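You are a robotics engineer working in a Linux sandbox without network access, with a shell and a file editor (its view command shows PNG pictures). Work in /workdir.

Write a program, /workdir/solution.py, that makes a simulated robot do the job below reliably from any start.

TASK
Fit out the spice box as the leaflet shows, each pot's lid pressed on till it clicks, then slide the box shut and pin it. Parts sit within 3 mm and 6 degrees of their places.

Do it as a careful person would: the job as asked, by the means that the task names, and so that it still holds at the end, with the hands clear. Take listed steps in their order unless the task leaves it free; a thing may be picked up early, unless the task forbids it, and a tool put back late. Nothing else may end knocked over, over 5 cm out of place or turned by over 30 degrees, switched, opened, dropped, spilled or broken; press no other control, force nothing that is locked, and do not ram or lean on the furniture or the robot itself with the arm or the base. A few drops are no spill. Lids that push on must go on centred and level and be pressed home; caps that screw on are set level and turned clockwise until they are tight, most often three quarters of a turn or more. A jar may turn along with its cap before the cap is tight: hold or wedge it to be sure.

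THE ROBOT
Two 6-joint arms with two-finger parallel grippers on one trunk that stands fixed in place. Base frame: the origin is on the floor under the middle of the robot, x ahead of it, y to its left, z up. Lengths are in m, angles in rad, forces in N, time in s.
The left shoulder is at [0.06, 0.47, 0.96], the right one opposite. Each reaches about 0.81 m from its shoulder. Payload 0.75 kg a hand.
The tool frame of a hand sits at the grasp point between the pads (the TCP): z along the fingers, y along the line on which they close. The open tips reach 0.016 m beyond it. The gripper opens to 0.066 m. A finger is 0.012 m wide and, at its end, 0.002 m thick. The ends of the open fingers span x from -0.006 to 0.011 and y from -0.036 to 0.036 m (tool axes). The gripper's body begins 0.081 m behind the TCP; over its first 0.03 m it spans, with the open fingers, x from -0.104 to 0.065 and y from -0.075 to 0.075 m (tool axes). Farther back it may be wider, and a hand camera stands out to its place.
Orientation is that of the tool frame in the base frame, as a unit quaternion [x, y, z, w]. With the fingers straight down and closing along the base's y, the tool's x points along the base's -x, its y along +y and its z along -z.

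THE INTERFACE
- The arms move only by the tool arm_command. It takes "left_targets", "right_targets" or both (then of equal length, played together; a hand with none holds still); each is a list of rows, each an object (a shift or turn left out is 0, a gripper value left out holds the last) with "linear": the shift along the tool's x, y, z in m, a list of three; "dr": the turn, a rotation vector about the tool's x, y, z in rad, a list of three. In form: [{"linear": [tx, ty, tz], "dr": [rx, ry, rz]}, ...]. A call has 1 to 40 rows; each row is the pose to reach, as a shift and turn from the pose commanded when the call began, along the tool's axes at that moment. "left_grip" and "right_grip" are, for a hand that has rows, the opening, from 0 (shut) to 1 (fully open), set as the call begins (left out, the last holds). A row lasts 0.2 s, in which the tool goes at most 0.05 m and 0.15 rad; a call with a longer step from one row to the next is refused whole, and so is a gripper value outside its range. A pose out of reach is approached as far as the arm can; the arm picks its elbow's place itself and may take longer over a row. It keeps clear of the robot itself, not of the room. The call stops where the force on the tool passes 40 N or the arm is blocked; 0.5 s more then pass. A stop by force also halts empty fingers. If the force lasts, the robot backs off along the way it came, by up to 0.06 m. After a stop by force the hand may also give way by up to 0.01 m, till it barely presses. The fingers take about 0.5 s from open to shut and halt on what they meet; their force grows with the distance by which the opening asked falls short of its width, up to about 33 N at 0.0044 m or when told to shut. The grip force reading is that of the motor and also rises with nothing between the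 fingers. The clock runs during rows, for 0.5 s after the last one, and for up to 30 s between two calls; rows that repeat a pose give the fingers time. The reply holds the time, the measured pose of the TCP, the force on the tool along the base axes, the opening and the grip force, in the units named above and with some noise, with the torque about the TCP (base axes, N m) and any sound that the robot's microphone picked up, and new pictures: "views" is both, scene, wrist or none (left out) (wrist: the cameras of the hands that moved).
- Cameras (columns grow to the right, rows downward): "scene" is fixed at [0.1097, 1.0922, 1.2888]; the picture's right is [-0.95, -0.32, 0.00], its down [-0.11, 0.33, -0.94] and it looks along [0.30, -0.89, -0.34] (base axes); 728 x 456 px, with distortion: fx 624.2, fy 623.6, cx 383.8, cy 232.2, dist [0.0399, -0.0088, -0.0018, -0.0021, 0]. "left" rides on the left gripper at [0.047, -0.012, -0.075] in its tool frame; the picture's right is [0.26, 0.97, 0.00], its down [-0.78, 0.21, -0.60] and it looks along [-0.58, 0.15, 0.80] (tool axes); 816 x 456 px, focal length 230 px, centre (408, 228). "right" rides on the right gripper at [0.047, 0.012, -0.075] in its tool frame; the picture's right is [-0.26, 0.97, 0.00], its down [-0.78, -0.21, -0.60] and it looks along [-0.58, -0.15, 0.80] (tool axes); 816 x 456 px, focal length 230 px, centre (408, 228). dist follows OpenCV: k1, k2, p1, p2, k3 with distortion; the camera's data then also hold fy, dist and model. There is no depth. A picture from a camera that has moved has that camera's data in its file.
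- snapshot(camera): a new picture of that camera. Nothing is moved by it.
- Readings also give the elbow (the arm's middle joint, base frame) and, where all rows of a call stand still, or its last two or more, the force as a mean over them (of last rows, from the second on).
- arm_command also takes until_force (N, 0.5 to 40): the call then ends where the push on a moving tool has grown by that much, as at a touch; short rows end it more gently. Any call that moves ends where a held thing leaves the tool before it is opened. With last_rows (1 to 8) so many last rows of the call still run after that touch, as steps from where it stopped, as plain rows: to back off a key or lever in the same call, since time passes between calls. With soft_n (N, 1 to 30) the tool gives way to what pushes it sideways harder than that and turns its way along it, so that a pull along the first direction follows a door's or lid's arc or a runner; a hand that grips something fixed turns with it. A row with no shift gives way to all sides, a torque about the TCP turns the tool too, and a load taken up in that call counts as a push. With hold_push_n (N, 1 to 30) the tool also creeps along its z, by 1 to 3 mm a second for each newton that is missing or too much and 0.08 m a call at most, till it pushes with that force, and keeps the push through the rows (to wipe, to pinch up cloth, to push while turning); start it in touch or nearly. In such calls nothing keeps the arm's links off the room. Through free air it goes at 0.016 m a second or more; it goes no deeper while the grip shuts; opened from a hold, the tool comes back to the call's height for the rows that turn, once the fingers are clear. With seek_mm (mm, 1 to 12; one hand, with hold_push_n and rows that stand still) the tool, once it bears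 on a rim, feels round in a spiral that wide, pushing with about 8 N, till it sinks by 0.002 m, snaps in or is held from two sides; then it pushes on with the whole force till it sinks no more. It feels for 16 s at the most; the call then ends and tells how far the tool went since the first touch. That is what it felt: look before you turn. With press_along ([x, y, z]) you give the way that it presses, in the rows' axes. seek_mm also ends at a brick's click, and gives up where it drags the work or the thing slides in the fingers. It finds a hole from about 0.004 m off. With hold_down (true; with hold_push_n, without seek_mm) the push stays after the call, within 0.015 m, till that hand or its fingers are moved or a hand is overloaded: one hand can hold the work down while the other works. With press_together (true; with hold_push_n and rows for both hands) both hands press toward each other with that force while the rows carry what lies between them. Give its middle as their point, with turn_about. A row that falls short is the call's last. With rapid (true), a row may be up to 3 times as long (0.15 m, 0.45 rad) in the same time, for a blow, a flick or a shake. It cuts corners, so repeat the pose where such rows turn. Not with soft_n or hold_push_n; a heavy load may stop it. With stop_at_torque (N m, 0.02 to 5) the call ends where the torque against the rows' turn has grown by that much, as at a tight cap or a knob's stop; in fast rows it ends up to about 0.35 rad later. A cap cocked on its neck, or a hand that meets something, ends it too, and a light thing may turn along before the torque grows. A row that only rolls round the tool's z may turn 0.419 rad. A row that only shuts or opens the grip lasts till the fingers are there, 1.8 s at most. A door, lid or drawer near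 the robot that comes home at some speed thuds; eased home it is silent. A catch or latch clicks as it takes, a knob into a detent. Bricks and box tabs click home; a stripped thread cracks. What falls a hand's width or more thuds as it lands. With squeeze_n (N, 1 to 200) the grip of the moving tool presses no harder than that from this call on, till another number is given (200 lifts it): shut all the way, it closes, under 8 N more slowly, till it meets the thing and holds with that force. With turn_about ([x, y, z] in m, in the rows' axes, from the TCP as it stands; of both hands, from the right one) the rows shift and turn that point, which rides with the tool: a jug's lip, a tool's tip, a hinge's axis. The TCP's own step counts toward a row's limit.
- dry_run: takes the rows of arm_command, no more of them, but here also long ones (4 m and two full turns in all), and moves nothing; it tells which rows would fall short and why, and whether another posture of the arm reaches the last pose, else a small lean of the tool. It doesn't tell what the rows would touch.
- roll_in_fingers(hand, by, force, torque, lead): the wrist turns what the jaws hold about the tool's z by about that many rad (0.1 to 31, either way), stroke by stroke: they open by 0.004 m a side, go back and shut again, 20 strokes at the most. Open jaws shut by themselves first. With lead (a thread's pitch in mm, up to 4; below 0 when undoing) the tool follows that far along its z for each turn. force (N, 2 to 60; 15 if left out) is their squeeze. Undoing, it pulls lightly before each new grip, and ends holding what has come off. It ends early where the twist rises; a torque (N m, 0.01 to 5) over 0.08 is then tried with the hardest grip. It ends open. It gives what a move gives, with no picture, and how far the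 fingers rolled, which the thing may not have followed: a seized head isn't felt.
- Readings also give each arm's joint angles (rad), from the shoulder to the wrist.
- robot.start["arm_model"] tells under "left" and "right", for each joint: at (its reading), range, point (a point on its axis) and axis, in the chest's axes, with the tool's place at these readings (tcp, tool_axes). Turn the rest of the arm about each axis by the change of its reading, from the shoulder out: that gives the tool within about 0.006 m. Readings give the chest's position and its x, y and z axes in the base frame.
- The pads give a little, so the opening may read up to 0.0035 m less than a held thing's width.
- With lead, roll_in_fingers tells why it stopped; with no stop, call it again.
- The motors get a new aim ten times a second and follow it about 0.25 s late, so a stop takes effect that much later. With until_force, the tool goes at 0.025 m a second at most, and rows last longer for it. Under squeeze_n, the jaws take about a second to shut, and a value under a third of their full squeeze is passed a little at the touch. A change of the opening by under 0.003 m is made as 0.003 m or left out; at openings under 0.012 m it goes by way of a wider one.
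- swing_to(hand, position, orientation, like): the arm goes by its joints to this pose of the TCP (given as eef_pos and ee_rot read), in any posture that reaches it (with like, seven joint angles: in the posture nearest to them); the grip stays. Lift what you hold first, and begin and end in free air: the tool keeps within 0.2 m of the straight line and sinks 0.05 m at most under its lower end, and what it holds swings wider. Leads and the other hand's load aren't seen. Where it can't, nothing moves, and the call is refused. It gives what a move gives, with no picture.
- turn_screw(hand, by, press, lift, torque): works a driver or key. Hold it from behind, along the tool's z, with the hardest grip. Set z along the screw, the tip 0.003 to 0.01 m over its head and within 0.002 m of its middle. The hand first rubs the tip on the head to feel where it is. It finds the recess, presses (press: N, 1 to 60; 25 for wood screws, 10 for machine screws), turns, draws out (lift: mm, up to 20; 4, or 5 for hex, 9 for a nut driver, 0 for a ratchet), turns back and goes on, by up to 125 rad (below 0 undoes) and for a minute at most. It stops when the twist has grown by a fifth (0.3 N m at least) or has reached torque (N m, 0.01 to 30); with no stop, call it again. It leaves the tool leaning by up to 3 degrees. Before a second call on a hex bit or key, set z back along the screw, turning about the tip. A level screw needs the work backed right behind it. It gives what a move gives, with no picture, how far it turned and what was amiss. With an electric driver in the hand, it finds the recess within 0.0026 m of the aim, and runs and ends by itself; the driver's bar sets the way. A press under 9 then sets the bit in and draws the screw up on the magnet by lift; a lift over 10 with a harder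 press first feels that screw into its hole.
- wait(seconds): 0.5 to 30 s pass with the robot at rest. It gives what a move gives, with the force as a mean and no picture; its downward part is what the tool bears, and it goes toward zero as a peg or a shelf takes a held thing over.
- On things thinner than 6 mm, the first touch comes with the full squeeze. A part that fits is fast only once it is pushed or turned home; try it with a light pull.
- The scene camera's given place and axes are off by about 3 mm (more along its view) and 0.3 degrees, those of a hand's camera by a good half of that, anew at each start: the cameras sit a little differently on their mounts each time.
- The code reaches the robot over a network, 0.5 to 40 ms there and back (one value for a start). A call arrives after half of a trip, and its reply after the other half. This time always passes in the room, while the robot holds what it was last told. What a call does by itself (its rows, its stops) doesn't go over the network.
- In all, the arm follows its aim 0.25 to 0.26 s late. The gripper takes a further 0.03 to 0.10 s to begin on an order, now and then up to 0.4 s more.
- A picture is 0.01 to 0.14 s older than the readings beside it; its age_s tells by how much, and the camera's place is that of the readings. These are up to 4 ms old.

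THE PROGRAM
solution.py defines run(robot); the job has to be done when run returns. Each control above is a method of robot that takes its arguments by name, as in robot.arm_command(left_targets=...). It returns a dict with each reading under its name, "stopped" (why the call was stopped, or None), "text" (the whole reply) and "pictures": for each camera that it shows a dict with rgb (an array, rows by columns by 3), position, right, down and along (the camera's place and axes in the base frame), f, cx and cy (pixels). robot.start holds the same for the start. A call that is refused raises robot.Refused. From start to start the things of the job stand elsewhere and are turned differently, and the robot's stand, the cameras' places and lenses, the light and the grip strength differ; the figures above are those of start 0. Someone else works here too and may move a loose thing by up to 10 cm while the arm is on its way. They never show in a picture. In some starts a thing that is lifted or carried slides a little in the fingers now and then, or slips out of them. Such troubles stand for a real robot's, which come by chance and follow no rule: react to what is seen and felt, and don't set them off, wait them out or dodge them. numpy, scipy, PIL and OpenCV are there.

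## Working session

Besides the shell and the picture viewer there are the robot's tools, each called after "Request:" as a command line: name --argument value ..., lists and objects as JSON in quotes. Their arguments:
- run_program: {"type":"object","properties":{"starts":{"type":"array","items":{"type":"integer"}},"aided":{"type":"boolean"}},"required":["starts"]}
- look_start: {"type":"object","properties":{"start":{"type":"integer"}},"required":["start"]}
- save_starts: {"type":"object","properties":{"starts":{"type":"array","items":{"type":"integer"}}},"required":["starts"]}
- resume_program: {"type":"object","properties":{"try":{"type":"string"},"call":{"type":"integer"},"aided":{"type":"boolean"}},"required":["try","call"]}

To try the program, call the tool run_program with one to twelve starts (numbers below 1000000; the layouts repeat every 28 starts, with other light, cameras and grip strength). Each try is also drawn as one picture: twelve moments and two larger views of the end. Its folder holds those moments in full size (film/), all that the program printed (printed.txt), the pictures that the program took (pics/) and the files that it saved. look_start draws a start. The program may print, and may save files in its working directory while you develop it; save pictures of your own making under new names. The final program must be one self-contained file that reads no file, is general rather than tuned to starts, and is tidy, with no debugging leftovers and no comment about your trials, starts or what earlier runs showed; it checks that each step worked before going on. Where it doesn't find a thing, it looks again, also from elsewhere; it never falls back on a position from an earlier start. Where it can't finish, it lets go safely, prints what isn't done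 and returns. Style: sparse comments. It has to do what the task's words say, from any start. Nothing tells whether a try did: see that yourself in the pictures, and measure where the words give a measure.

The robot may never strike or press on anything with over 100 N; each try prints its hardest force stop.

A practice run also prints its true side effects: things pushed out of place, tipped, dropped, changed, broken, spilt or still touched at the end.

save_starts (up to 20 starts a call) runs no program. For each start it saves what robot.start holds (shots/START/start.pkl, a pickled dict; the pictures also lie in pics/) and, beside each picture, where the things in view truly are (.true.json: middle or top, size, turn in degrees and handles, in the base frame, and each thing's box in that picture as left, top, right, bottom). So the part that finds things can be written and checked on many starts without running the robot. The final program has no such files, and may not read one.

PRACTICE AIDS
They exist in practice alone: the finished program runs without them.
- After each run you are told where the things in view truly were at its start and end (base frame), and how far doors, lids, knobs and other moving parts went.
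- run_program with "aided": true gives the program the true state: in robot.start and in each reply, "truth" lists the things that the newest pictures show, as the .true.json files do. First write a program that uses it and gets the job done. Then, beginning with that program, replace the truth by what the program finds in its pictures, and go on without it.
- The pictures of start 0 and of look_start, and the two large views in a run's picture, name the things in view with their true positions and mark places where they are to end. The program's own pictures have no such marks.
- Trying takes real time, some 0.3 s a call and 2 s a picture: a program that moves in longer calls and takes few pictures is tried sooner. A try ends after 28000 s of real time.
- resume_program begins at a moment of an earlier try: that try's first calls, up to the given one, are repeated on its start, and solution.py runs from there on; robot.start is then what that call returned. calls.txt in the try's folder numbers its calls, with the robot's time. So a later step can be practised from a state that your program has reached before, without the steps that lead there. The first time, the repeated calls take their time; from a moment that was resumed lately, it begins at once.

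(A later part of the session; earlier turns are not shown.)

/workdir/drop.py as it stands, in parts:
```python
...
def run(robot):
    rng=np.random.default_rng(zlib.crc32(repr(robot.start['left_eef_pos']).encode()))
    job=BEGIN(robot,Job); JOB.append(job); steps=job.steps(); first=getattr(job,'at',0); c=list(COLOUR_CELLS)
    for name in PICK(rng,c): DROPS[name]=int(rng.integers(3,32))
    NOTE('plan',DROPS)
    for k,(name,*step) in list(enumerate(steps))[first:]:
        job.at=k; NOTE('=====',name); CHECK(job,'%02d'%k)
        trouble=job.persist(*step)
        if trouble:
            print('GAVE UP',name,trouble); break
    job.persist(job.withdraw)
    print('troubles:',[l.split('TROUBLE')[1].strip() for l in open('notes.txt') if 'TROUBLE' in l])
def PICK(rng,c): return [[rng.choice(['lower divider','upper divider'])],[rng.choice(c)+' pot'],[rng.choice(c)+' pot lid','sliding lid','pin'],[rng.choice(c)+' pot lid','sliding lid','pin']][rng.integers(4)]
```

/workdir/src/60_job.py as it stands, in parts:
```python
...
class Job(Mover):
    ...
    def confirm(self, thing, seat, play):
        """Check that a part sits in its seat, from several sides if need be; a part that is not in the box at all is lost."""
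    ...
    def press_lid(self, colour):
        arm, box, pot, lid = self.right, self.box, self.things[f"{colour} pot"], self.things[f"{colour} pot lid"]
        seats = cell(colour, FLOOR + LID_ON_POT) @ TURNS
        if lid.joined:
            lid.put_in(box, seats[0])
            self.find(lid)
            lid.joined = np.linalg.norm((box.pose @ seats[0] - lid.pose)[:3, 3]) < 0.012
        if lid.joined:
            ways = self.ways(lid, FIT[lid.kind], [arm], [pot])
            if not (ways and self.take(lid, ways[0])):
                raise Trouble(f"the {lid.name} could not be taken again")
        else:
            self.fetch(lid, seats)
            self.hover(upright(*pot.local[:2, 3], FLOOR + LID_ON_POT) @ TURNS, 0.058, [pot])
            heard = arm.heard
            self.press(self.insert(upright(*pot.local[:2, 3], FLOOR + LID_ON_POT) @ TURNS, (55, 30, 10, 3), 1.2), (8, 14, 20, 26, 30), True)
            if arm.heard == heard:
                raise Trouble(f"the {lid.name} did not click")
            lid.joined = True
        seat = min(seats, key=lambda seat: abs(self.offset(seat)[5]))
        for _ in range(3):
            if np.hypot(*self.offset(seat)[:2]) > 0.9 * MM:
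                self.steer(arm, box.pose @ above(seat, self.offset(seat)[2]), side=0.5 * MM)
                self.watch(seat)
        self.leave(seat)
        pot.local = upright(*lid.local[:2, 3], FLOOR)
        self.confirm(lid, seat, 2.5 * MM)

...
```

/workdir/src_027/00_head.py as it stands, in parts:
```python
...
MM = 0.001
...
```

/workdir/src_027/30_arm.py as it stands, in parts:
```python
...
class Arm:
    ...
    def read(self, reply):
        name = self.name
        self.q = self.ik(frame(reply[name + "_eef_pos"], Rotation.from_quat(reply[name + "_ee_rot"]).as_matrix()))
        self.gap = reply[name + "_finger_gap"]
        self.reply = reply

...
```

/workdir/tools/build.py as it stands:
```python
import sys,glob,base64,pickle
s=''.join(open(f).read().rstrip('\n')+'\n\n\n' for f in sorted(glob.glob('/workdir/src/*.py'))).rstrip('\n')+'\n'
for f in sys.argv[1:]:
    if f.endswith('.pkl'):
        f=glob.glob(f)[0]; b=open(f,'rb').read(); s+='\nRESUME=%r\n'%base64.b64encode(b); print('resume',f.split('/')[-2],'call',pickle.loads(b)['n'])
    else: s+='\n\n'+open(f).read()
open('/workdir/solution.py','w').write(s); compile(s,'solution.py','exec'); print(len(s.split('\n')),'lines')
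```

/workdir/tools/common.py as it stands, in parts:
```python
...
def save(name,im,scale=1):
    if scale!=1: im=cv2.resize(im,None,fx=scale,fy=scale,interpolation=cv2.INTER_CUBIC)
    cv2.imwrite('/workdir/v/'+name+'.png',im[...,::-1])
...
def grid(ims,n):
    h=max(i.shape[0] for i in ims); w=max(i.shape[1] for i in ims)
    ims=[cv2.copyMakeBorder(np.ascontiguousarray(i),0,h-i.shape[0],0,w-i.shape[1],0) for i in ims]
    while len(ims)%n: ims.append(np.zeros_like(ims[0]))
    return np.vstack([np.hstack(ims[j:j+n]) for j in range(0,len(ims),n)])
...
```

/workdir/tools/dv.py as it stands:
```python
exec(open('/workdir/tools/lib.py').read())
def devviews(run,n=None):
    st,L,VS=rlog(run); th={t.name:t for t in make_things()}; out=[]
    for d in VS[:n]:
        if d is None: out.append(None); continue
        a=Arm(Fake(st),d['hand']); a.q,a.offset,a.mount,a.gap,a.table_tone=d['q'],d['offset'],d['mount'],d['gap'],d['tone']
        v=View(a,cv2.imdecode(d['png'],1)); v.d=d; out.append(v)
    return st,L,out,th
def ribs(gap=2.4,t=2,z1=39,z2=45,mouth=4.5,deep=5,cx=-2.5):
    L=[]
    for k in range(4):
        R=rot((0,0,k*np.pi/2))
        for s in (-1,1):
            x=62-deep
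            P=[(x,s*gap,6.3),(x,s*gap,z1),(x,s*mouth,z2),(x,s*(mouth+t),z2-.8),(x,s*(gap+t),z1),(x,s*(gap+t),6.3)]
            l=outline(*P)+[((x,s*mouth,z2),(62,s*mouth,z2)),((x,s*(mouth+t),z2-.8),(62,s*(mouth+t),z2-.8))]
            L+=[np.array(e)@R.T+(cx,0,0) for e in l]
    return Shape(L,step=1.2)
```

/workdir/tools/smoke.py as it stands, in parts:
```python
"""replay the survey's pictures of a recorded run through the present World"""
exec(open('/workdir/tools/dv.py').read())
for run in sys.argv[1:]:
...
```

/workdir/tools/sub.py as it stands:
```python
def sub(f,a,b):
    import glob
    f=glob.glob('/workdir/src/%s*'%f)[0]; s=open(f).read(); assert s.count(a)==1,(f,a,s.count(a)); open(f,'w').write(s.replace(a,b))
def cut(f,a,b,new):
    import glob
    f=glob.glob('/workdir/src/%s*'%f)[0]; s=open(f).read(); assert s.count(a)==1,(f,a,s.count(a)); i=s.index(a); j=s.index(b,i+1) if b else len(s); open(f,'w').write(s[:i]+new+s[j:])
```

```bash
cd /workdir; for f in runs/*/notes.txt; do grep -B2 -H ">> stopped.*held thing left" $f | grep -o "runs/[0-9_a-z]*\|feel [a-z ]* q\|in row [0-9]*" | uniq | tr '\n' ' ' | sed 's/$/\n/' ; done | grep row | sed -E 's/runs\///g' | awk '{print}' | cut -c1-140; ls runs | cut -c1-3 | uniq -c | tr '\n' ' '
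```

```text
022_start133 feel upper divider q 022_start133 in row 5 
022_start135 feel sliding lid q 022_start135 in row 26 
022_start137 in row 4 
027_start9 feel pin q 027_start9 in row 14 
028_start152 feel pin q 028_start152 in row 7 
028_start161 feel box q 028_start161 in row 12 
029_start174 feel green pot lid q 029_start174 in row 14 
      1 002       1 004       1 005       4 006       4 007       8 008       1 009       1 010       1 011       1 012       1 013       1 014       1 015       2 016       4 017       2 018      12 019       6 020       1 021      10 022       6 024       1 026      10 027      12 028      12 029 
```

```bash
cd /workdir; export OMP_NUM_THREADS=1 OPENBLAS_NUM_THREADS=1; python3 - <<'E'
exec(open('/workdir/tools/sub.py').read())
sub('60','self.confirm(lid, seat, 2.5 * MM)','self.confirm(lid, seat, 2.0 * MM)')
s=open('/workdir/drop.py').read().replace('list(enumerate(steps))[first:]','list(enumerate(steps))[first:LAST]')
open('/workdir/drop.py','w').write(s+'LAST=None\n')
open('/workdir/drop_pots.py','w').write("LAST=7\ndef PICK(rng,c): return [x+' pot' for x in c]\n")
open('/workdir/drop_div.py','w').write("LAST=3\ndef PICK(rng,c): return ['lower divider','upper divider']\n")
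E
python3 tools/build.py tools/dev.py drop.py drop_div.py; rm -rf runs/019_* runs/020_*
```

```text
2137 lines
```

Request:
run_program --starts '[11,12,13,14,15,16,17,18,19,20]' --aided true

```text
start 11: the program ran to its end; ended at 375 s after 137 calls; force stops 0; side effects: none; picture: runs/030_start11/film.png
truly, at the start (base frame, m): spice box middle [0.556, -0.144, 0.774], turned 32.0 degrees; slotted divider middle [0.585, -0.35, 0.765], turned -90.0 degrees; slotted divider middle [0.625, -0.35, 0.765], turned -90.0 degrees; red spice pot middle [0.489, 0.026, 0.756], turned -144.0 degrees; yellow spice pot middle [0.454, 0.216, 0.756], turned 6.0 degrees; green spice pot middle [0.541, 0.279, 0.756], turned -69.0 degrees; blue spice pot middle [0.444, 0.123, 0.756], turned 44.0 degrees; sliding lid middle [0.462, -0.422, 0.749], turned 136.0 degrees; locking pin middle [0.444, -0.278, 0.747], turned 81.0 degrees; red pot lid middle [0.419, 0.299, 0.751], turned -88.0 degrees; yellow pot lid middle [0.58, 0.106, 0.751], turned 34.0 degrees; green pot lid middle [0.6, 0.026, 0.751], turned -83.0 degrees; blue pot lid middle [0.379, 0.224, 0.751], turned 15.0 degrees
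truly, at the end (base frame, m): spice box middle [0.448, -0.125, 0.774], turned -105.0 degrees; slotted divider middle [0.424, -0.272, 0.747], turned -139.0 degrees; slotted divider middle [0.625, -0.35, 0.765], turned -90.0 degrees; red spice pot middle [0.489, 0.026, 0.756], turned -144.0 degrees; yellow spice pot middle [0.454, 0.216, 0.756], turned 6.0 degrees; green spice pot middle [0.541, 0.279, 0.756], turned -69.0 degrees; blue spice pot middle [0.444, 0.123, 0.756], turned 44.0 degrees; sliding lid middle [0.462, -0.422, 0.749], turned 136.0 degrees; red pot lid middle [0.419, 0.299, 0.751], turned -88.0 degrees; yellow pot lid middle [0.58, 0.106, 0.751], turned 34.0 degrees; green pot lid middle [0.6, 0.026, 0.751], turned -83.0 degrees; blue pot lid middle [0.379, 0.224, 0.751], turned 15.0 degrees
GAVE UP fit the lower divider the lower divider could not be taken
troubles: ['simulated slip of the lower divider', 'the lower divider is out of sight', 'the lower divider could not be taken', 'the lower divider could not be taken', 'the lower divider could not be taken', 'the lower divider could not be taken', 'the lower divider could not be taken', 'the lower divider could not be taken']

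start 12: the program ran to its end; ended at 308 s after 155 calls; force stops 0; side effects: none; picture: runs/030_start12/film.png
truly, at the start (base frame, m): spice box middle [0.463, -0.236, 0.774], turned 105.0 degrees; slotted divider middle [0.585, -0.35, 0.765], turned -90.0 degrees; slotted divider middle [0.625, -0.35, 0.765], turned -90.0 degrees; red spice pot middle [0.61, -0.133, 0.756], turned -130.0 degrees; yellow spice pot middle [0.452, 0.096, 0.756], turned -169.0 degrees; green spice pot middle [0.632, 0.191, 0.756], turned 106.0 degrees; blue spice pot middle [0.555, 0.011, 0.756], turned -46.0 degrees; sliding lid middle [0.463, -0.445, 0.749], turned -119.0 degrees; locking pin middle [0.652, -0.376, 0.747], turned 20.0 degrees; red pot lid middle [0.411, -0.084, 0.751], turned -8.0 degrees; yellow pot lid middle [0.518, 0.247, 0.751], turned -91.0 degrees; green pot lid middle [0.464, 0.325, 0.751], turned 129.0 degrees; blue pot lid middle [0.381, 0.175, 0.751], turned 33.0 degrees
truly, at the end (base frame, m): spice box middle [0.448, -0.252, 0.774], turned 105.0 degrees; slotted divider middle [0.449, -0.254, 0.765], turned -75.0 degrees; slotted divider middle [0.449, -0.254, 0.765], turned -165.0 degrees; red spice pot middle [0.61, -0.133, 0.756], turned -130.0 degrees; yellow spice pot middle [0.452, 0.096, 0.756], turned -169.0 degrees; green spice pot middle [0.632, 0.191, 0.756], turned 106.0 degrees; blue spice pot middle [0.555, 0.011, 0.756], turned -46.0 degrees; sliding lid middle [0.463, -0.445, 0.749], turned -119.0 degrees; locking pin middle [0.652, -0.376, 0.747], turned 20.0 degrees; red pot lid middle [0.411, -0.084, 0.751], turned -8.0 degrees; blue pot lid middle [0.381, 0.175, 0.751], turned 33.0 degrees
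troubles: []

start 13: the program ran to its end; ended at 465 s after 215 calls; force stops 0; side effects: none; picture: runs/030_start13/film.png
truly, at the start (base frame, m): spice box middle [0.463, -0.116, 0.774], turned -91.0 degrees; slotted divider middle [0.535, -0.35, 0.765], turned -90.0 degrees; slotted divider middle [0.575, -0.35, 0.765], turned -90.0 degrees; red spice pot middle [0.605, -0.099, 0.756], turned 27.0 degrees; yellow spice pot middle [0.582, 0.063, 0.756], turned 1.0 degrees; green spice pot middle [0.392, 0.318, 0.756], turned 141.0 degrees; blue spice pot middle [0.491, 0.259, 0.756], turned 83.0 degrees; sliding lid middle [0.406, -0.393, 0.749], turned 2.0 degrees; locking pin middle [0.369, -0.262, 0.747], turned -171.0 degrees; red pot lid middle [0.483, 0.034, 0.751], turned -29.0 degrees; yellow pot lid middle [0.345, -0.151, 0.751], turned -167.0 degrees; green pot lid middle [0.529, 0.166, 0.751], turned 79.0 degrees; blue pot lid middle [0.389, 0.157, 0.751], turned -14.0 degrees
truly, at the end (base frame, m): spice box middle [0.419, -0.394, 0.774], turned 90.0 degrees; slotted divider middle [0.419, -0.396, 0.765], turned -180.0 degrees; red spice pot middle [0.605, -0.099, 0.756], turned 27.0 degrees; yellow spice pot middle [0.582, 0.063, 0.756], turned 1.0 degrees; green spice pot middle [0.392, 0.318, 0.756], turned 141.0 degrees; blue spice pot middle [0.491, 0.259, 0.756], turned 83.0 degrees; sliding lid middle [0.601, -0.539, 0.749], turned 180.0 degrees; locking pin middle [0.369, -0.262, 0.747], turned -171.0 degrees; red pot lid middle [0.483, 0.034, 0.751], turned -29.0 degrees; yellow pot lid middle [0.345, -0.151, 0.751], turned -167.0 degrees; green pot lid middle [0.529, 0.166, 0.751], turned 79.0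 degrees; blue pot lid middle [0.389, 0.157, 0.751], turned -14.0 degrees
troubles: ['simulated slip of the lower divider', 'simulated slip of the upper divider']

start 14: the program ran to its end; ended at 1524 s after 561 calls; force stops 0; side effects: none; picture: runs/030_start14/film.png
truly, at the start (base frame, m): spice box middle [0.495, -0.107, 0.774], turned 143.0 degrees; slotted divider middle [0.535, -0.3, 0.765], turned -90.0 degrees; slotted divider middle [0.575, -0.3, 0.765], turned -90.0 degrees; red spice pot middle [0.414, 0.206, 0.756], turned 101.0 degrees; yellow spice pot middle [0.332, 0.236, 0.756], turned -149.0 degrees; green spice pot middle [0.646, 0.203, 0.756], turned 11.0 degrees; blue spice pot middle [0.378, 0.075, 0.756], turned 78.0 degrees; sliding lid middle [0.42, -0.417, 0.749], turned -62.0 degrees; locking pin middle [0.412, -0.252, 0.747], turned -9.0 degrees; red pot lid middle [0.52, 0.364, 0.751], turned -80.0 degrees; yellow pot lid middle [0.549, 0.043, 0.751], turned -81.0 degrees; green pot lid middle [0.426, 0.289, 0.751], turned 71.0 degrees; blue pot lid middle [0.549, 0.268, 0.751], turned -58.0 degrees; leaflet middle [0.729, -0.18, 0.873], turned -90.0 degrees
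truly, at the end (base frame, m): spice box middle [0.403, -0.131, 0.774], turned -105.0 degrees; slotted divider middle [0.549, -0.303, 0.76], turned -95.0 degrees; slotted divider middle [0.403, -0.129, 0.765], turned -105.0 degrees; red spice pot middle [0.414, 0.206, 0.756], turned 101.0 degrees; yellow spice pot middle [0.332, 0.236, 0.756], turned -149.0 degrees; green spice pot middle [0.646, 0.203, 0.756], turned 11.0 degrees; blue spice pot middle [0.378, 0.075, 0.756], turned 78.0 degrees; sliding lid middle [0.42, -0.417, 0.749], turned -62.0 degrees; red pot lid middle [0.52, 0.364, 0.751], turned -80.0 degrees; yellow pot lid middle [0.549, 0.043, 0.751], turned -81.0 degrees; green pot lid middle [0.426, 0.289, 0.751], turned 71.0 degrees; blue pot lid middle [0.549, 0.268, 0.751], turned -58.0 degrees
GAVE UP fit the upper divider the upper divider is out of sight
troubles: ['simulated slip of the lower divider', 'the lower divider does not go down', 'the upper divider is out of sight', 'the upper divider is out of sight', 'the upper divider is out of sight', 'the upper divider is out of sight', 'the upper divider is out of sight', 'the upper divider could not be taken', 'the fingers did not close on the upper divider as they should', 'the upper divider is out of sight']

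start 15: the program ran to its end; ended at 766 s after 248 calls; force stops 0; side effects: none; picture: runs/030_start15/film.png
truly, at the start (base frame, m): spice box middle [0.456, -0.117, 0.774], turned -59.0 degrees; slotted divider middle [0.585, -0.3, 0.765], turned -90.0 degrees; slotted divider middle [0.625, -0.3, 0.765], turned -90.0 degrees; red spice pot middle [0.527, 0.07, 0.756], turned -147.0 degrees; yellow spice pot middle [0.68, 0.198, 0.756], turned -41.0 degrees; green spice pot middle [0.591, 0.265, 0.756], turned 16.0 degrees; blue spice pot middle [0.628, -0.08, 0.756], turned 101.0 degrees; sliding lid middle [0.453, -0.397, 0.749], turned -51.0 degrees; locking pin middle [0.488, -0.261, 0.747], turned -164.0 degrees; red pot lid middle [0.411, 0.254, 0.751], turned 164.0 degrees; yellow pot lid middle [0.61, 0.083, 0.751], turned -17.0 degrees; green pot lid middle [0.426, 0.107, 0.751], turned -161.0 degrees; blue pot lid middle [0.645, 0.358, 0.751], turned 159.0 degrees
truly, at the end (base frame, m): spice box middle [0.433, -0.38, 0.774], turned 91.0 degrees; slotted divider middle [0.461, -0.382, 0.748], turned -89.0 degrees; slotted divider middle [0.625, -0.3, 0.765], turned -90.0 degrees; yellow spice pot middle [0.68, 0.198, 0.756], turned -41.0 degrees; green spice pot middle [0.591, 0.265, 0.756], turned 16.0 degrees; blue spice pot middle [0.628, -0.08, 0.756], turned 101.0 degrees; sliding lid middle [0.631, -0.486, 0.749], turned -180.0 degrees; locking pin middle [0.488, -0.261, 0.747], turned -164.0 degrees; red pot lid middle [0.411, 0.254, 0.751], turned 164.0 degrees; yellow pot lid middle [0.61, 0.083, 0.751], turned -17.0 degrees; green pot lid middle [0.426, 0.107, 0.751], turned -161.0 degrees; blue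 pot lid middle [0.645, 0.358, 0.751], turned 159.0 degrees
GAVE UP fit the lower divider the lower divider could not be taken
troubles: ['simulated slip of the lower divider', 'the lower divider is out of sight', 'the lower divider is out of sight', 'the lower divider is out of sight', 'the lower divider is out of sight', 'the lower divider could not be taken', 'the lower divider could not be taken', 'the lower divider could not be taken']

start 16: the program ran to its end; ended at 1343 s after 466 calls; force stops 0; side effects: none; picture: runs/030_start16/film.png
truly, at the start (base frame, m): spice box middle [0.448, -0.147, 0.774], turned 19.0 degrees; slotted divider middle [0.585, -0.3, 0.765], turned -90.0 degrees; slotted divider middle [0.625, -0.3, 0.765], turned -90.0 degrees; red spice pot middle [0.598, -0.084, 0.756], turned 18.0 degrees; yellow spice pot middle [0.601, 0.109, 0.756], turned -30.0 degrees; green spice pot middle [0.503, 0.37, 0.756], turned 50.0 degrees; blue spice pot middle [0.473, 0.12, 0.756], turned -81.0 degrees; sliding lid middle [0.445, -0.344, 0.749], turned -178.0 degrees; locking pin middle [0.501, -0.437, 0.747], turned 135.0 degrees; red pot lid middle [0.436, 0.033, 0.751], turned -164.0 degrees; yellow pot lid middle [0.527, 0.221, 0.751], turned -79.0 degrees; green pot lid middle [0.523, 0.004, 0.751], turned 90.0 degrees; blue pot lid middle [0.606, 0.34, 0.751], turned 141.0 degrees
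truly, at the end (base frame, m): spice box middle [0.446, -0.274, 0.774], turned 105.0 degrees; slotted divider middle [0.447, -0.276, 0.765], turned -75.0 degrees; slotted divider middle [0.669, -0.283, 0.742], turned -87.0 degrees; red spice pot middle [0.598, -0.084, 0.756], turned 18.0 degrees; yellow spice pot middle [0.601, 0.109, 0.756], turned -30.0 degrees; green spice pot middle [0.503, 0.37, 0.756], turned 50.0 degrees; blue spice pot middle [0.473, 0.12, 0.756], turned -81.0 degrees; sliding lid middle [0.631, -0.491, 0.749], turned 180.0 degrees; locking pin middle [0.501, -0.437, 0.747], turned 135.0 degrees; red pot lid middle [0.436, 0.033, 0.751], turned -164.0 degrees; yellow pot lid middle [0.527, 0.221, 0.751], turned -79.0 degrees; green pot lid middle [0.523, 0.004, 0.751], turned 90.0 degrees; blue pot lid middle [0.606, 0.34, 0.751], turned 141.0 degrees
GAVE UP fit the upper divider the upper divider is out of sight
troubles: ['simulated slip of the upper divider', 'the upper divider is out of sight', 'the upper divider is out of sight', 'the upper divider is out of sight', 'the fingers did not close on the upper divider as they should', 'the upper divider could not be taken', 'the upper divider is out of sight', 'the upper divider is out of sight']

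start 17: the program ran to its end; ended at 408 s after 171 calls; force stops 0; side effects: none; picture: runs/030_start17/film.png
truly, at the start (base frame, m): spice box middle [0.539, -0.064, 0.774], turned 16.0 degrees; slotted divider middle [0.535, -0.3, 0.765], turned -90.0 degrees; slotted divider middle [0.575, -0.3, 0.765], turned -90.0 degrees; red spice pot middle [0.348, -0.187, 0.756], turned -143.0 degrees; yellow spice pot middle [0.637, 0.212, 0.756], turned 50.0 degrees; green spice pot middle [0.479, 0.108, 0.756], turned 161.0 degrees; blue spice pot middle [0.392, 0.048, 0.756], turned -7.0 degrees; sliding lid middle [0.42, -0.443, 0.749], turned 179.0 degrees; locking pin middle [0.622, -0.391, 0.747], turned 65.0 degrees; red pot lid middle [0.522, 0.309, 0.751], turned -113.0 degrees; yellow pot lid middle [0.497, 0.213, 0.751], turned 48.0 degrees; green pot lid middle [0.429, 0.33, 0.751], turned 1.0 degrees; blue pot lid middle [0.401, 0.249, 0.751], turned 21.0 degrees
truly, at the end (base frame, m): spice box middle [0.455, -0.127, 0.774], turned 135.0 degrees; slotted divider middle [0.457, -0.129, 0.765], turned 135.0 degrees; slotted divider middle [0.541, -0.285, 0.76], turned -89.0 degrees; red spice pot middle [0.348, -0.187, 0.756], turned -143.0 degrees; yellow spice pot middle [0.637, 0.212, 0.756], turned 50.0 degrees; green spice pot middle [0.479, 0.108, 0.756], turned 161.0 degrees; blue spice pot middle [0.392, 0.048, 0.756], turned -7.0 degrees; sliding lid middle [0.42, -0.443, 0.749], turned 179.0 degrees; locking pin middle [0.622, -0.391, 0.747], turned 65.0 degrees; yellow pot lid middle [0.497, 0.213, 0.751], turned 48.0 degrees; green pot lid middle [0.429, 0.33, 0.751], turned 1.0 degrees; blue pot lid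 middle [0.401, 0.249, 0.751], turned 21.0 degrees
GAVE UP fit the upper divider the upper divider could not be taken
troubles: ['simulated slip of the lower divider', 'simulated slip of the upper divider', 'the upper divider could not be taken', 'the upper divider could not be taken', 'the upper divider could not be taken', 'the upper divider could not be taken', 'the upper divider could not be taken', 'the upper divider could not be taken', 'the upper divider could not be taken']

start 18: the program ran to its end; ended at 941 s after 360 calls; force stops 0; side effects: none; picture: runs/030_start18/film.png
truly, at the start (base frame, m): spice box middle [0.46, -0.073, 0.774], turned -90.0 degrees; slotted divider middle [0.535, -0.3, 0.765], turned -90.0 degrees; slotted divider middle [0.575, -0.3, 0.765], turned -90.0 degrees; red spice pot middle [0.564, 0.369, 0.756], turned 39.0 degrees; yellow spice pot middle [0.682, 0.143, 0.756], turned -30.0 degrees; green spice pot middle [0.423, 0.145, 0.756], turned 114.0 degrees; blue spice pot middle [0.348, 0.153, 0.756], turned 86.0 degrees; sliding lid middle [0.426, -0.26, 0.749], turned 56.0 degrees; locking pin middle [0.461, -0.413, 0.747], turned 40.0 degrees; red pot lid middle [0.564, 0.096, 0.751], turned 75.0 degrees; yellow pot lid middle [0.586, -0.041, 0.751], turned 1.0 degrees; green pot lid middle [0.535, 0.176, 0.751], turned -174.0 degrees; blue pot lid middle [0.353, 0.057, 0.751], turned -121.0 degrees
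truly, at the end (base frame, m): spice box middle [0.403, -0.271, 0.774], turned 91.0 degrees; slotted divider middle [0.553, -0.3, 0.76], turned -90.0 degrees; slotted divider middle [0.404, -0.273, 0.765], turned -89.0 degrees; red spice pot middle [0.564, 0.369, 0.756], turned 39.0 degrees; yellow spice pot middle [0.682, 0.143, 0.756], turned -30.0 degrees; green spice pot middle [0.423, 0.145, 0.756], turned 114.0 degrees; blue spice pot middle [0.348, 0.153, 0.756], turned 86.0 degrees; sliding lid middle [0.606, -0.485, 0.749], turned -179.0 degrees; locking pin middle [0.461, -0.413, 0.747], turned 40.0 degrees; red pot lid middle [0.564, 0.096, 0.751], turned 75.0 degrees; yellow pot lid middle [0.586, -0.041, 0.751], turned 1.0 degrees; green pot lid middle [0.535, 0.176, 0.751], turned -174.0 degrees; blue pot lid middle [0.353, 0.057, 0.751], turned -121.0 degrees
GAVE UP fit the upper divider the fingers did not close on the upper divider as they should
troubles: ['simulated slip of the lower divider', 'the upper divider is out of sight', 'the upper divider is out of sight', 'the upper divider is out of sight', 'the fingers did not close on the upper divider as they should', 'the fingers did not close on the upper divider as they should', 'the fingers did not close on the upper divider as they should', 'the fingers did not close on the upper divider as they should', 'the fingers did not close on the upper divider as they should']

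start 19: the program ran to its end; ended at 333 s after 133 calls; force stops 0; side effects: none; picture: runs/030_start19/film.png
truly, at the start (base frame, m): spice box middle [0.422, 0.012, 0.774], turned -103.0 degrees; slotted divider middle [0.535, -0.25, 0.765], turned -90.0 degrees; slotted divider middle [0.575, -0.25, 0.765], turned -90.0 degrees; red spice pot middle [0.592, -0.062, 0.756], turned 104.0 degrees; yellow spice pot middle [0.595, 0.175, 0.756], turned -1.0 degrees; green spice pot middle [0.508, 0.208, 0.756], turned 113.0 degrees; blue spice pot middle [0.442, -0.15, 0.756], turned 94.0 degrees; sliding lid middle [0.412, -0.269, 0.749], turned -7.0 degrees; locking pin middle [0.759, -0.313, 0.747], turned -74.0 degrees; red pot lid middle [0.368, 0.405, 0.751], turned -101.0 degrees; yellow pot lid middle [0.424, 0.183, 0.751], turned -129.0 degrees; green pot lid middle [0.492, 0.328, 0.751], turned 44.0 degrees; blue pot lid middle [0.604, 0.267, 0.751], turned 105.0 degrees
truly, at the end (base frame, m): spice box middle [0.385, -0.313, 0.774], turned 90.0 degrees; slotted divider middle [0.504, -0.267, 0.788], turned -164.0 degrees; slotted divider middle [0.575, -0.25, 0.765], turned -90.0 degrees; red spice pot middle [0.592, -0.062, 0.756], turned 104.0 degrees; yellow spice pot middle [0.595, 0.175, 0.756], turned -1.0 degrees; green spice pot middle [0.508, 0.208, 0.756], turned 113.0 degrees; sliding lid middle [0.584, -0.437, 0.749], turned -180.0 degrees; locking pin middle [0.759, -0.313, 0.747], turned -74.0 degrees; red pot lid middle [0.368, 0.405, 0.751], turned -101.0 degrees; yellow pot lid middle [0.424, 0.183, 0.751], turned -129.0 degrees; green pot lid middle [0.492, 0.328, 0.751], turned 44.0 degrees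; blue pot lid middle [0.604, 0.267, 0.751], turned 105.0 degrees
GAVE UP fit the lower divider the lower divider could not be taken
troubles: ['simulated slip of the lower divider', 'the lower divider could not be taken', 'the lower divider could not be taken', 'the lower divider could not be taken', 'the lower divider could not be taken', 'the lower divider could not be taken', 'the lower divider could not be taken', 'the lower divider could not be taken']

start 20: the program ran to its end; ended at 1298 s after 475 calls; force stops 0; side effects: none; picture: runs/030_start20/film.png
truly, at the start (base frame, m): spice box middle [0.523, -0.041, 0.774], turned 37.0 degrees; slotted divider middle [0.535, -0.3, 0.765], turned -90.0 degrees; slotted divider middle [0.575, -0.3, 0.765], turned -90.0 degrees; red spice pot middle [0.345, 0.331, 0.756], turned 72.0 degrees; yellow spice pot middle [0.401, 0.116, 0.756], turned -99.0 degrees; green spice pot middle [0.528, 0.25, 0.756], turned 3.0 degrees; blue spice pot middle [0.369, 0.232, 0.756], turned 101.0 degrees; sliding lid middle [0.416, -0.322, 0.749], turned 53.0 degrees; locking pin middle [0.517, -0.462, 0.747], turned 79.0 degrees; red pot lid middle [0.551, 0.118, 0.751], turned -125.0 degrees; yellow pot lid middle [0.471, 0.169, 0.751], turned 2.0 degrees; green pot lid middle [0.52, 0.368, 0.751], turned -6.0 degrees; blue pot lid middle [0.448, 0.27, 0.751], turned 176.0 degrees
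truly, at the end (base frame, m): spice box middle [0.382, -0.115, 0.774], turned -90.0 degrees; slotted divider middle [0.505, -0.289, 0.76], turned -89.0 degrees; slotted divider middle [0.382, -0.112, 0.765], turned -90.0 degrees; red spice pot middle [0.345, 0.331, 0.756], turned 72.0 degrees; yellow spice pot middle [0.401, 0.116, 0.756], turned -99.0 degrees; green spice pot middle [0.528, 0.25, 0.756], turned 3.0 degrees; blue spice pot middle [0.369, 0.232, 0.756], turned 101.0 degrees; sliding lid middle [0.416, -0.322, 0.749], turned 53.0 degrees; locking pin middle [0.517, -0.462, 0.747], turned 79.0 degrees; red pot lid middle [0.551, 0.118, 0.751], turned -125.0 degrees; yellow pot lid middle [0.471, 0.169, 0.751], turned 2.0 degrees; green pot lid middle [0.52, 0.368, 0.751], turned -6.0 degrees; blue pot lid middle [0.448, 0.27, 0.751], turned 176.0 degrees
GAVE UP fit the upper divider the upper divider is out of sight
troubles: ['simulated slip of the lower divider', 'the upper divider could not be taken', 'the fingers did not close on the upper divider as they should', 'the upper divider could not be taken', 'the upper divider is out of sight', 'the upper divider is out of sight', 'the upper divider is out of sight', 'the upper divider is out of sight', 'the upper divider is out of sight']
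```

```bash
cd /workdir; export OMP_NUM_THREADS=1 OPENBLAS_NUM_THREADS=1; for s in 14 18 20; do echo == $s; grep -A16 DROPPED runs/030_start$s/notes.txt | sed -E 's/ +/ /g; s/\[ /[/g' | cut -c1-130 | head -17; done; cat > /tmp/c4.py <<'E'
exec(open('/workdir/tools/dv.py').read())
import re
ims=[]
for s in (11,14,15,16,17,18,19,20):
    run='030_start%d'%s; k=int(re.findall(r'v(\d+)\] DROPPED',open('/workdir/runs/%s/notes.txt'%run).read())[-1])
    st,L,V,th=devviews(run,k+3)
    v=V[k+1]; im=v.rgb[:340,183:633].copy(); cv2.putText(im,str(s),(4,18),0,.6,(255,255,0),2); ims.append(im); del V
save('a',grid(ims,4))
E
python3 /tmp/c4.py
```

```text
== 14
[86 v32] DROPPED lower divider [538.9 -295.3 803.5 3.8 3.5 1585. ] box [130.7 174.1 63.5] gap 0.0
[86 v32] TROUBLE simulated slip of the lower divider
[96 v36] guess lower divider [59. 59. 59. 59.]
[96 v36] trace q 0.88 seen 0.22 like 0.00 [580.4 -294.9 745.8 18.9 13.4 1574.5]
[96 v36] trace q 0.77 seen 0.67 like 0.96 [580.4 -294.9 745.8 18.9 13.4 1574.5]
[96 v36] trace q 0.86 seen 0.67 like 0.97 [580.4 -294.9 745.8 18.9 13.4 1574.5]
[96 v36] trace q 0.78 seen 0.69 like 1.00 [580.4 -294.9 745.8 18.9 13.4 1574.5]
[96 v36] fetch lower divider (np.float64(0.93), 0.32)
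[98 v37] take lower divider True [0. -0.3 0.3 -9.7 6.4 -1.5]
[100 v38] take lower divider True [0. -0.4 0.4 -13.5 7.6 -1.8]
[105 v38] err [0.9 0.7 -2.2 0.4 -10. 1.2]
[106 v38] gap 2.9 [-0.4 0.3 -2.9 -3.7 -2.8 -1.6]
[108 v39] feel lower divider q 0.80 0.80 seen 0.34 gap 2.9 [-0.5 0.2 2.2 -5.5 -1.1 0. ]
[110 v40] feel lower divider q 0.80 0.80 seen 0.34 gap 2.9 [-0.8 0.4 2.2 -0. -0.6 -5.9]
[112 v41] feel lower divider q 0.81 0.82 seen 0.34 gap 2.9 [-0.7 0.4 2.2 -1.4 0.1 -6.8]
[112 v41] rel [-0.1 -0.4 69.7 2.2 3.2 1.6] True [405.6 -124.6 -1832. ]
[114 v42] feel lower divider q 0.81 0.82 seen 0.34 gap 2.9 [-0.6 0.4 2.2 -1.8 0.8 -6.3]
== 18
[97 v36] DROPPED lower divider [535. -309.3 777.1 -2.5 1.7 1551.4] box [-28.6 -132.4 37.1] gap 0.0
[97 v36] TROUBLE simulated slip of the lower divider
[100 v37] fetch lower divider (np.float64(0.38), 0.32)
[102 v38] take lower divider False None
[111 v42] guess lower divider [63. 63. 63. 63.]
[111 v42] trace q 0.63 seen 0.30 like 0.00 [575.2 -310.5 745.7 -26. -24.1 1556.2]
[111 v42] trace q 0.75 seen 0.60 like 0.99 [575.2 -310.5 745.7 -26. -24.1 1556.2]
[111 v42] trace q 0.84 seen 0.58 like 0.00 [575.2 -310.5 745.7 -26. -24.1 1556.2]
[111 v42] trace q 0.80 seen 0.61 like 0.98 [575.2 -310.5 745.7 -26. -24.1 1556.2]
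[111 v42] fetch lower divider (np.float64(0.71), 0.32)
[113 v43] take lower divider True [-0.3 -0.4 0.8 -7.9 11.8 -1.2]
[115 v44] track yellow pot lid q 0.72 seen 0.81 like 0.90 [-0.7 -8.8 1.9 25.3 -0.6 -0.1]
[115 v44] take lower divider True [-0.3 -0.9 0.7 -20.7 15.3 -1.9]
[116 v44] err [0.4 -0.2 -0.1 -4.5 -4.4 2. ]
[117 v44] gap 3.0 [2.3 -0.1 1. 4.1 -7.3 -0.2]
[119 v45] feel lower divider q 0.93 0.93 seen 0.37 gap 2.7 [0.3 0.2 0.1 -9.7 5.8 6.4]
[121 v46] feel lower divider q 0.83 0.85 seen 0.37 gap 2.7 [0.3 0.2 0.1 -0.8 6.7 6.6]
== 20
[78 v32] DROPPED lower divider [522.8 -287.7 812. 5.2 11.4 1560.9] box [172.6 142.9 72. ] gap 0.0
[78 v32] TROUBLE simulated slip of the lower divider
[87 v36] guess lower divider [63. 63. 61. 61.]
[87 v36] trace q 0.81 seen 0.72 like 0.98 [572.6 -300.9 745.9 13.5 23.3 1567. ]
[87 v36] trace q 0.87 seen 0.51 like 0.95 [572.6 -300.9 745.9 13.5 23.3 1567. ]
[87 v36] trace q 0.66 seen 0.57 like 1.00 [572.6 -300.9 745.9 13.5 23.3 1567. ]
[87 v36] trace q 0.75 seen 0.67 like 1.00 [572.6 -300.9 745.9 13.5 23.3 1567. ]
[87 v36] fetch lower divider (np.float64(0.85), 0.32)
[89 v37] take lower divider True [-0. -0.6 0.3 -13.4 5.1 -1.4]
[95 v38] track rack q 0.61 seen 0.38 like 0.88 False
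[95 v38] take lower divider True [-0.2 -0.7 0.8 -17.6 8.4 -2.1]
[98 v38] err [0.3 -0.2 0.4 -4.1 -2.5 -3.3]
[99 v38] gap 3.0 [0.1 -0.7 0.2 -4.1 -2.6 -3.3]
[101 v39] feel lower divider q 0.80 0.81 seen 0.37 gap 3.0 [0.9 0.2 -0.5 -4.3 4.6 3.7]
[101 v39] track rack q 0.49 seen 0.29 like 0.52 False
[103 v40] feel lower divider q 0.84 0.84 seen 0.37 gap 3.0 [0.9 0. -0.5 -5. 4.9 3.4]
[106 v41] feel lower divider q 0.89 0.90 seen 0.37 gap 3.0 [0.9 0. -0.5 -4. 5.2 3.3]
```

View /workdir/v/a.png

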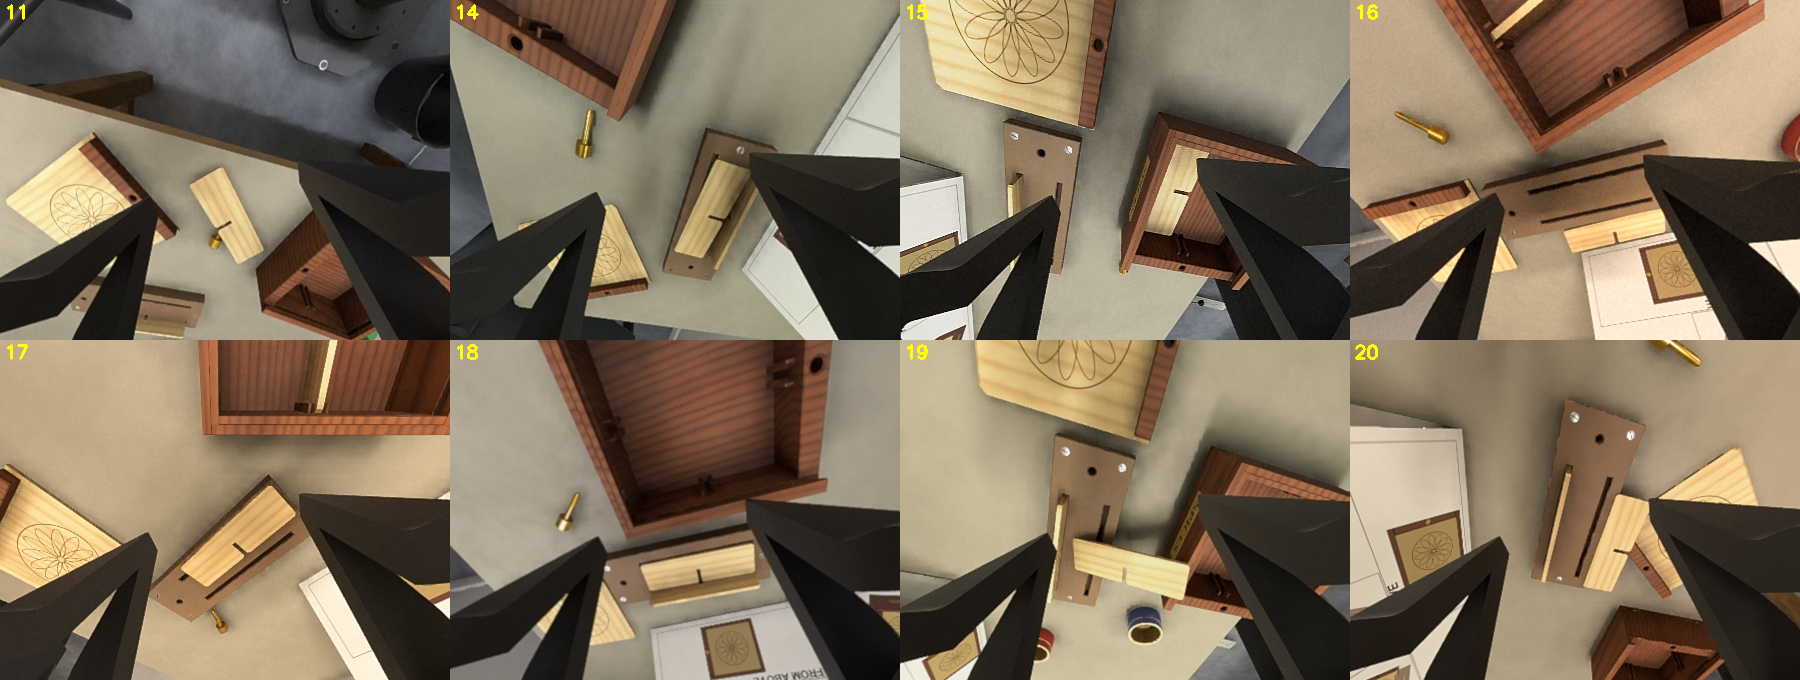

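```bash
cd /workdir; python3 tools/build.py tools/dev.py drop.py drop_pots.py
```

```text
2137 lines
```

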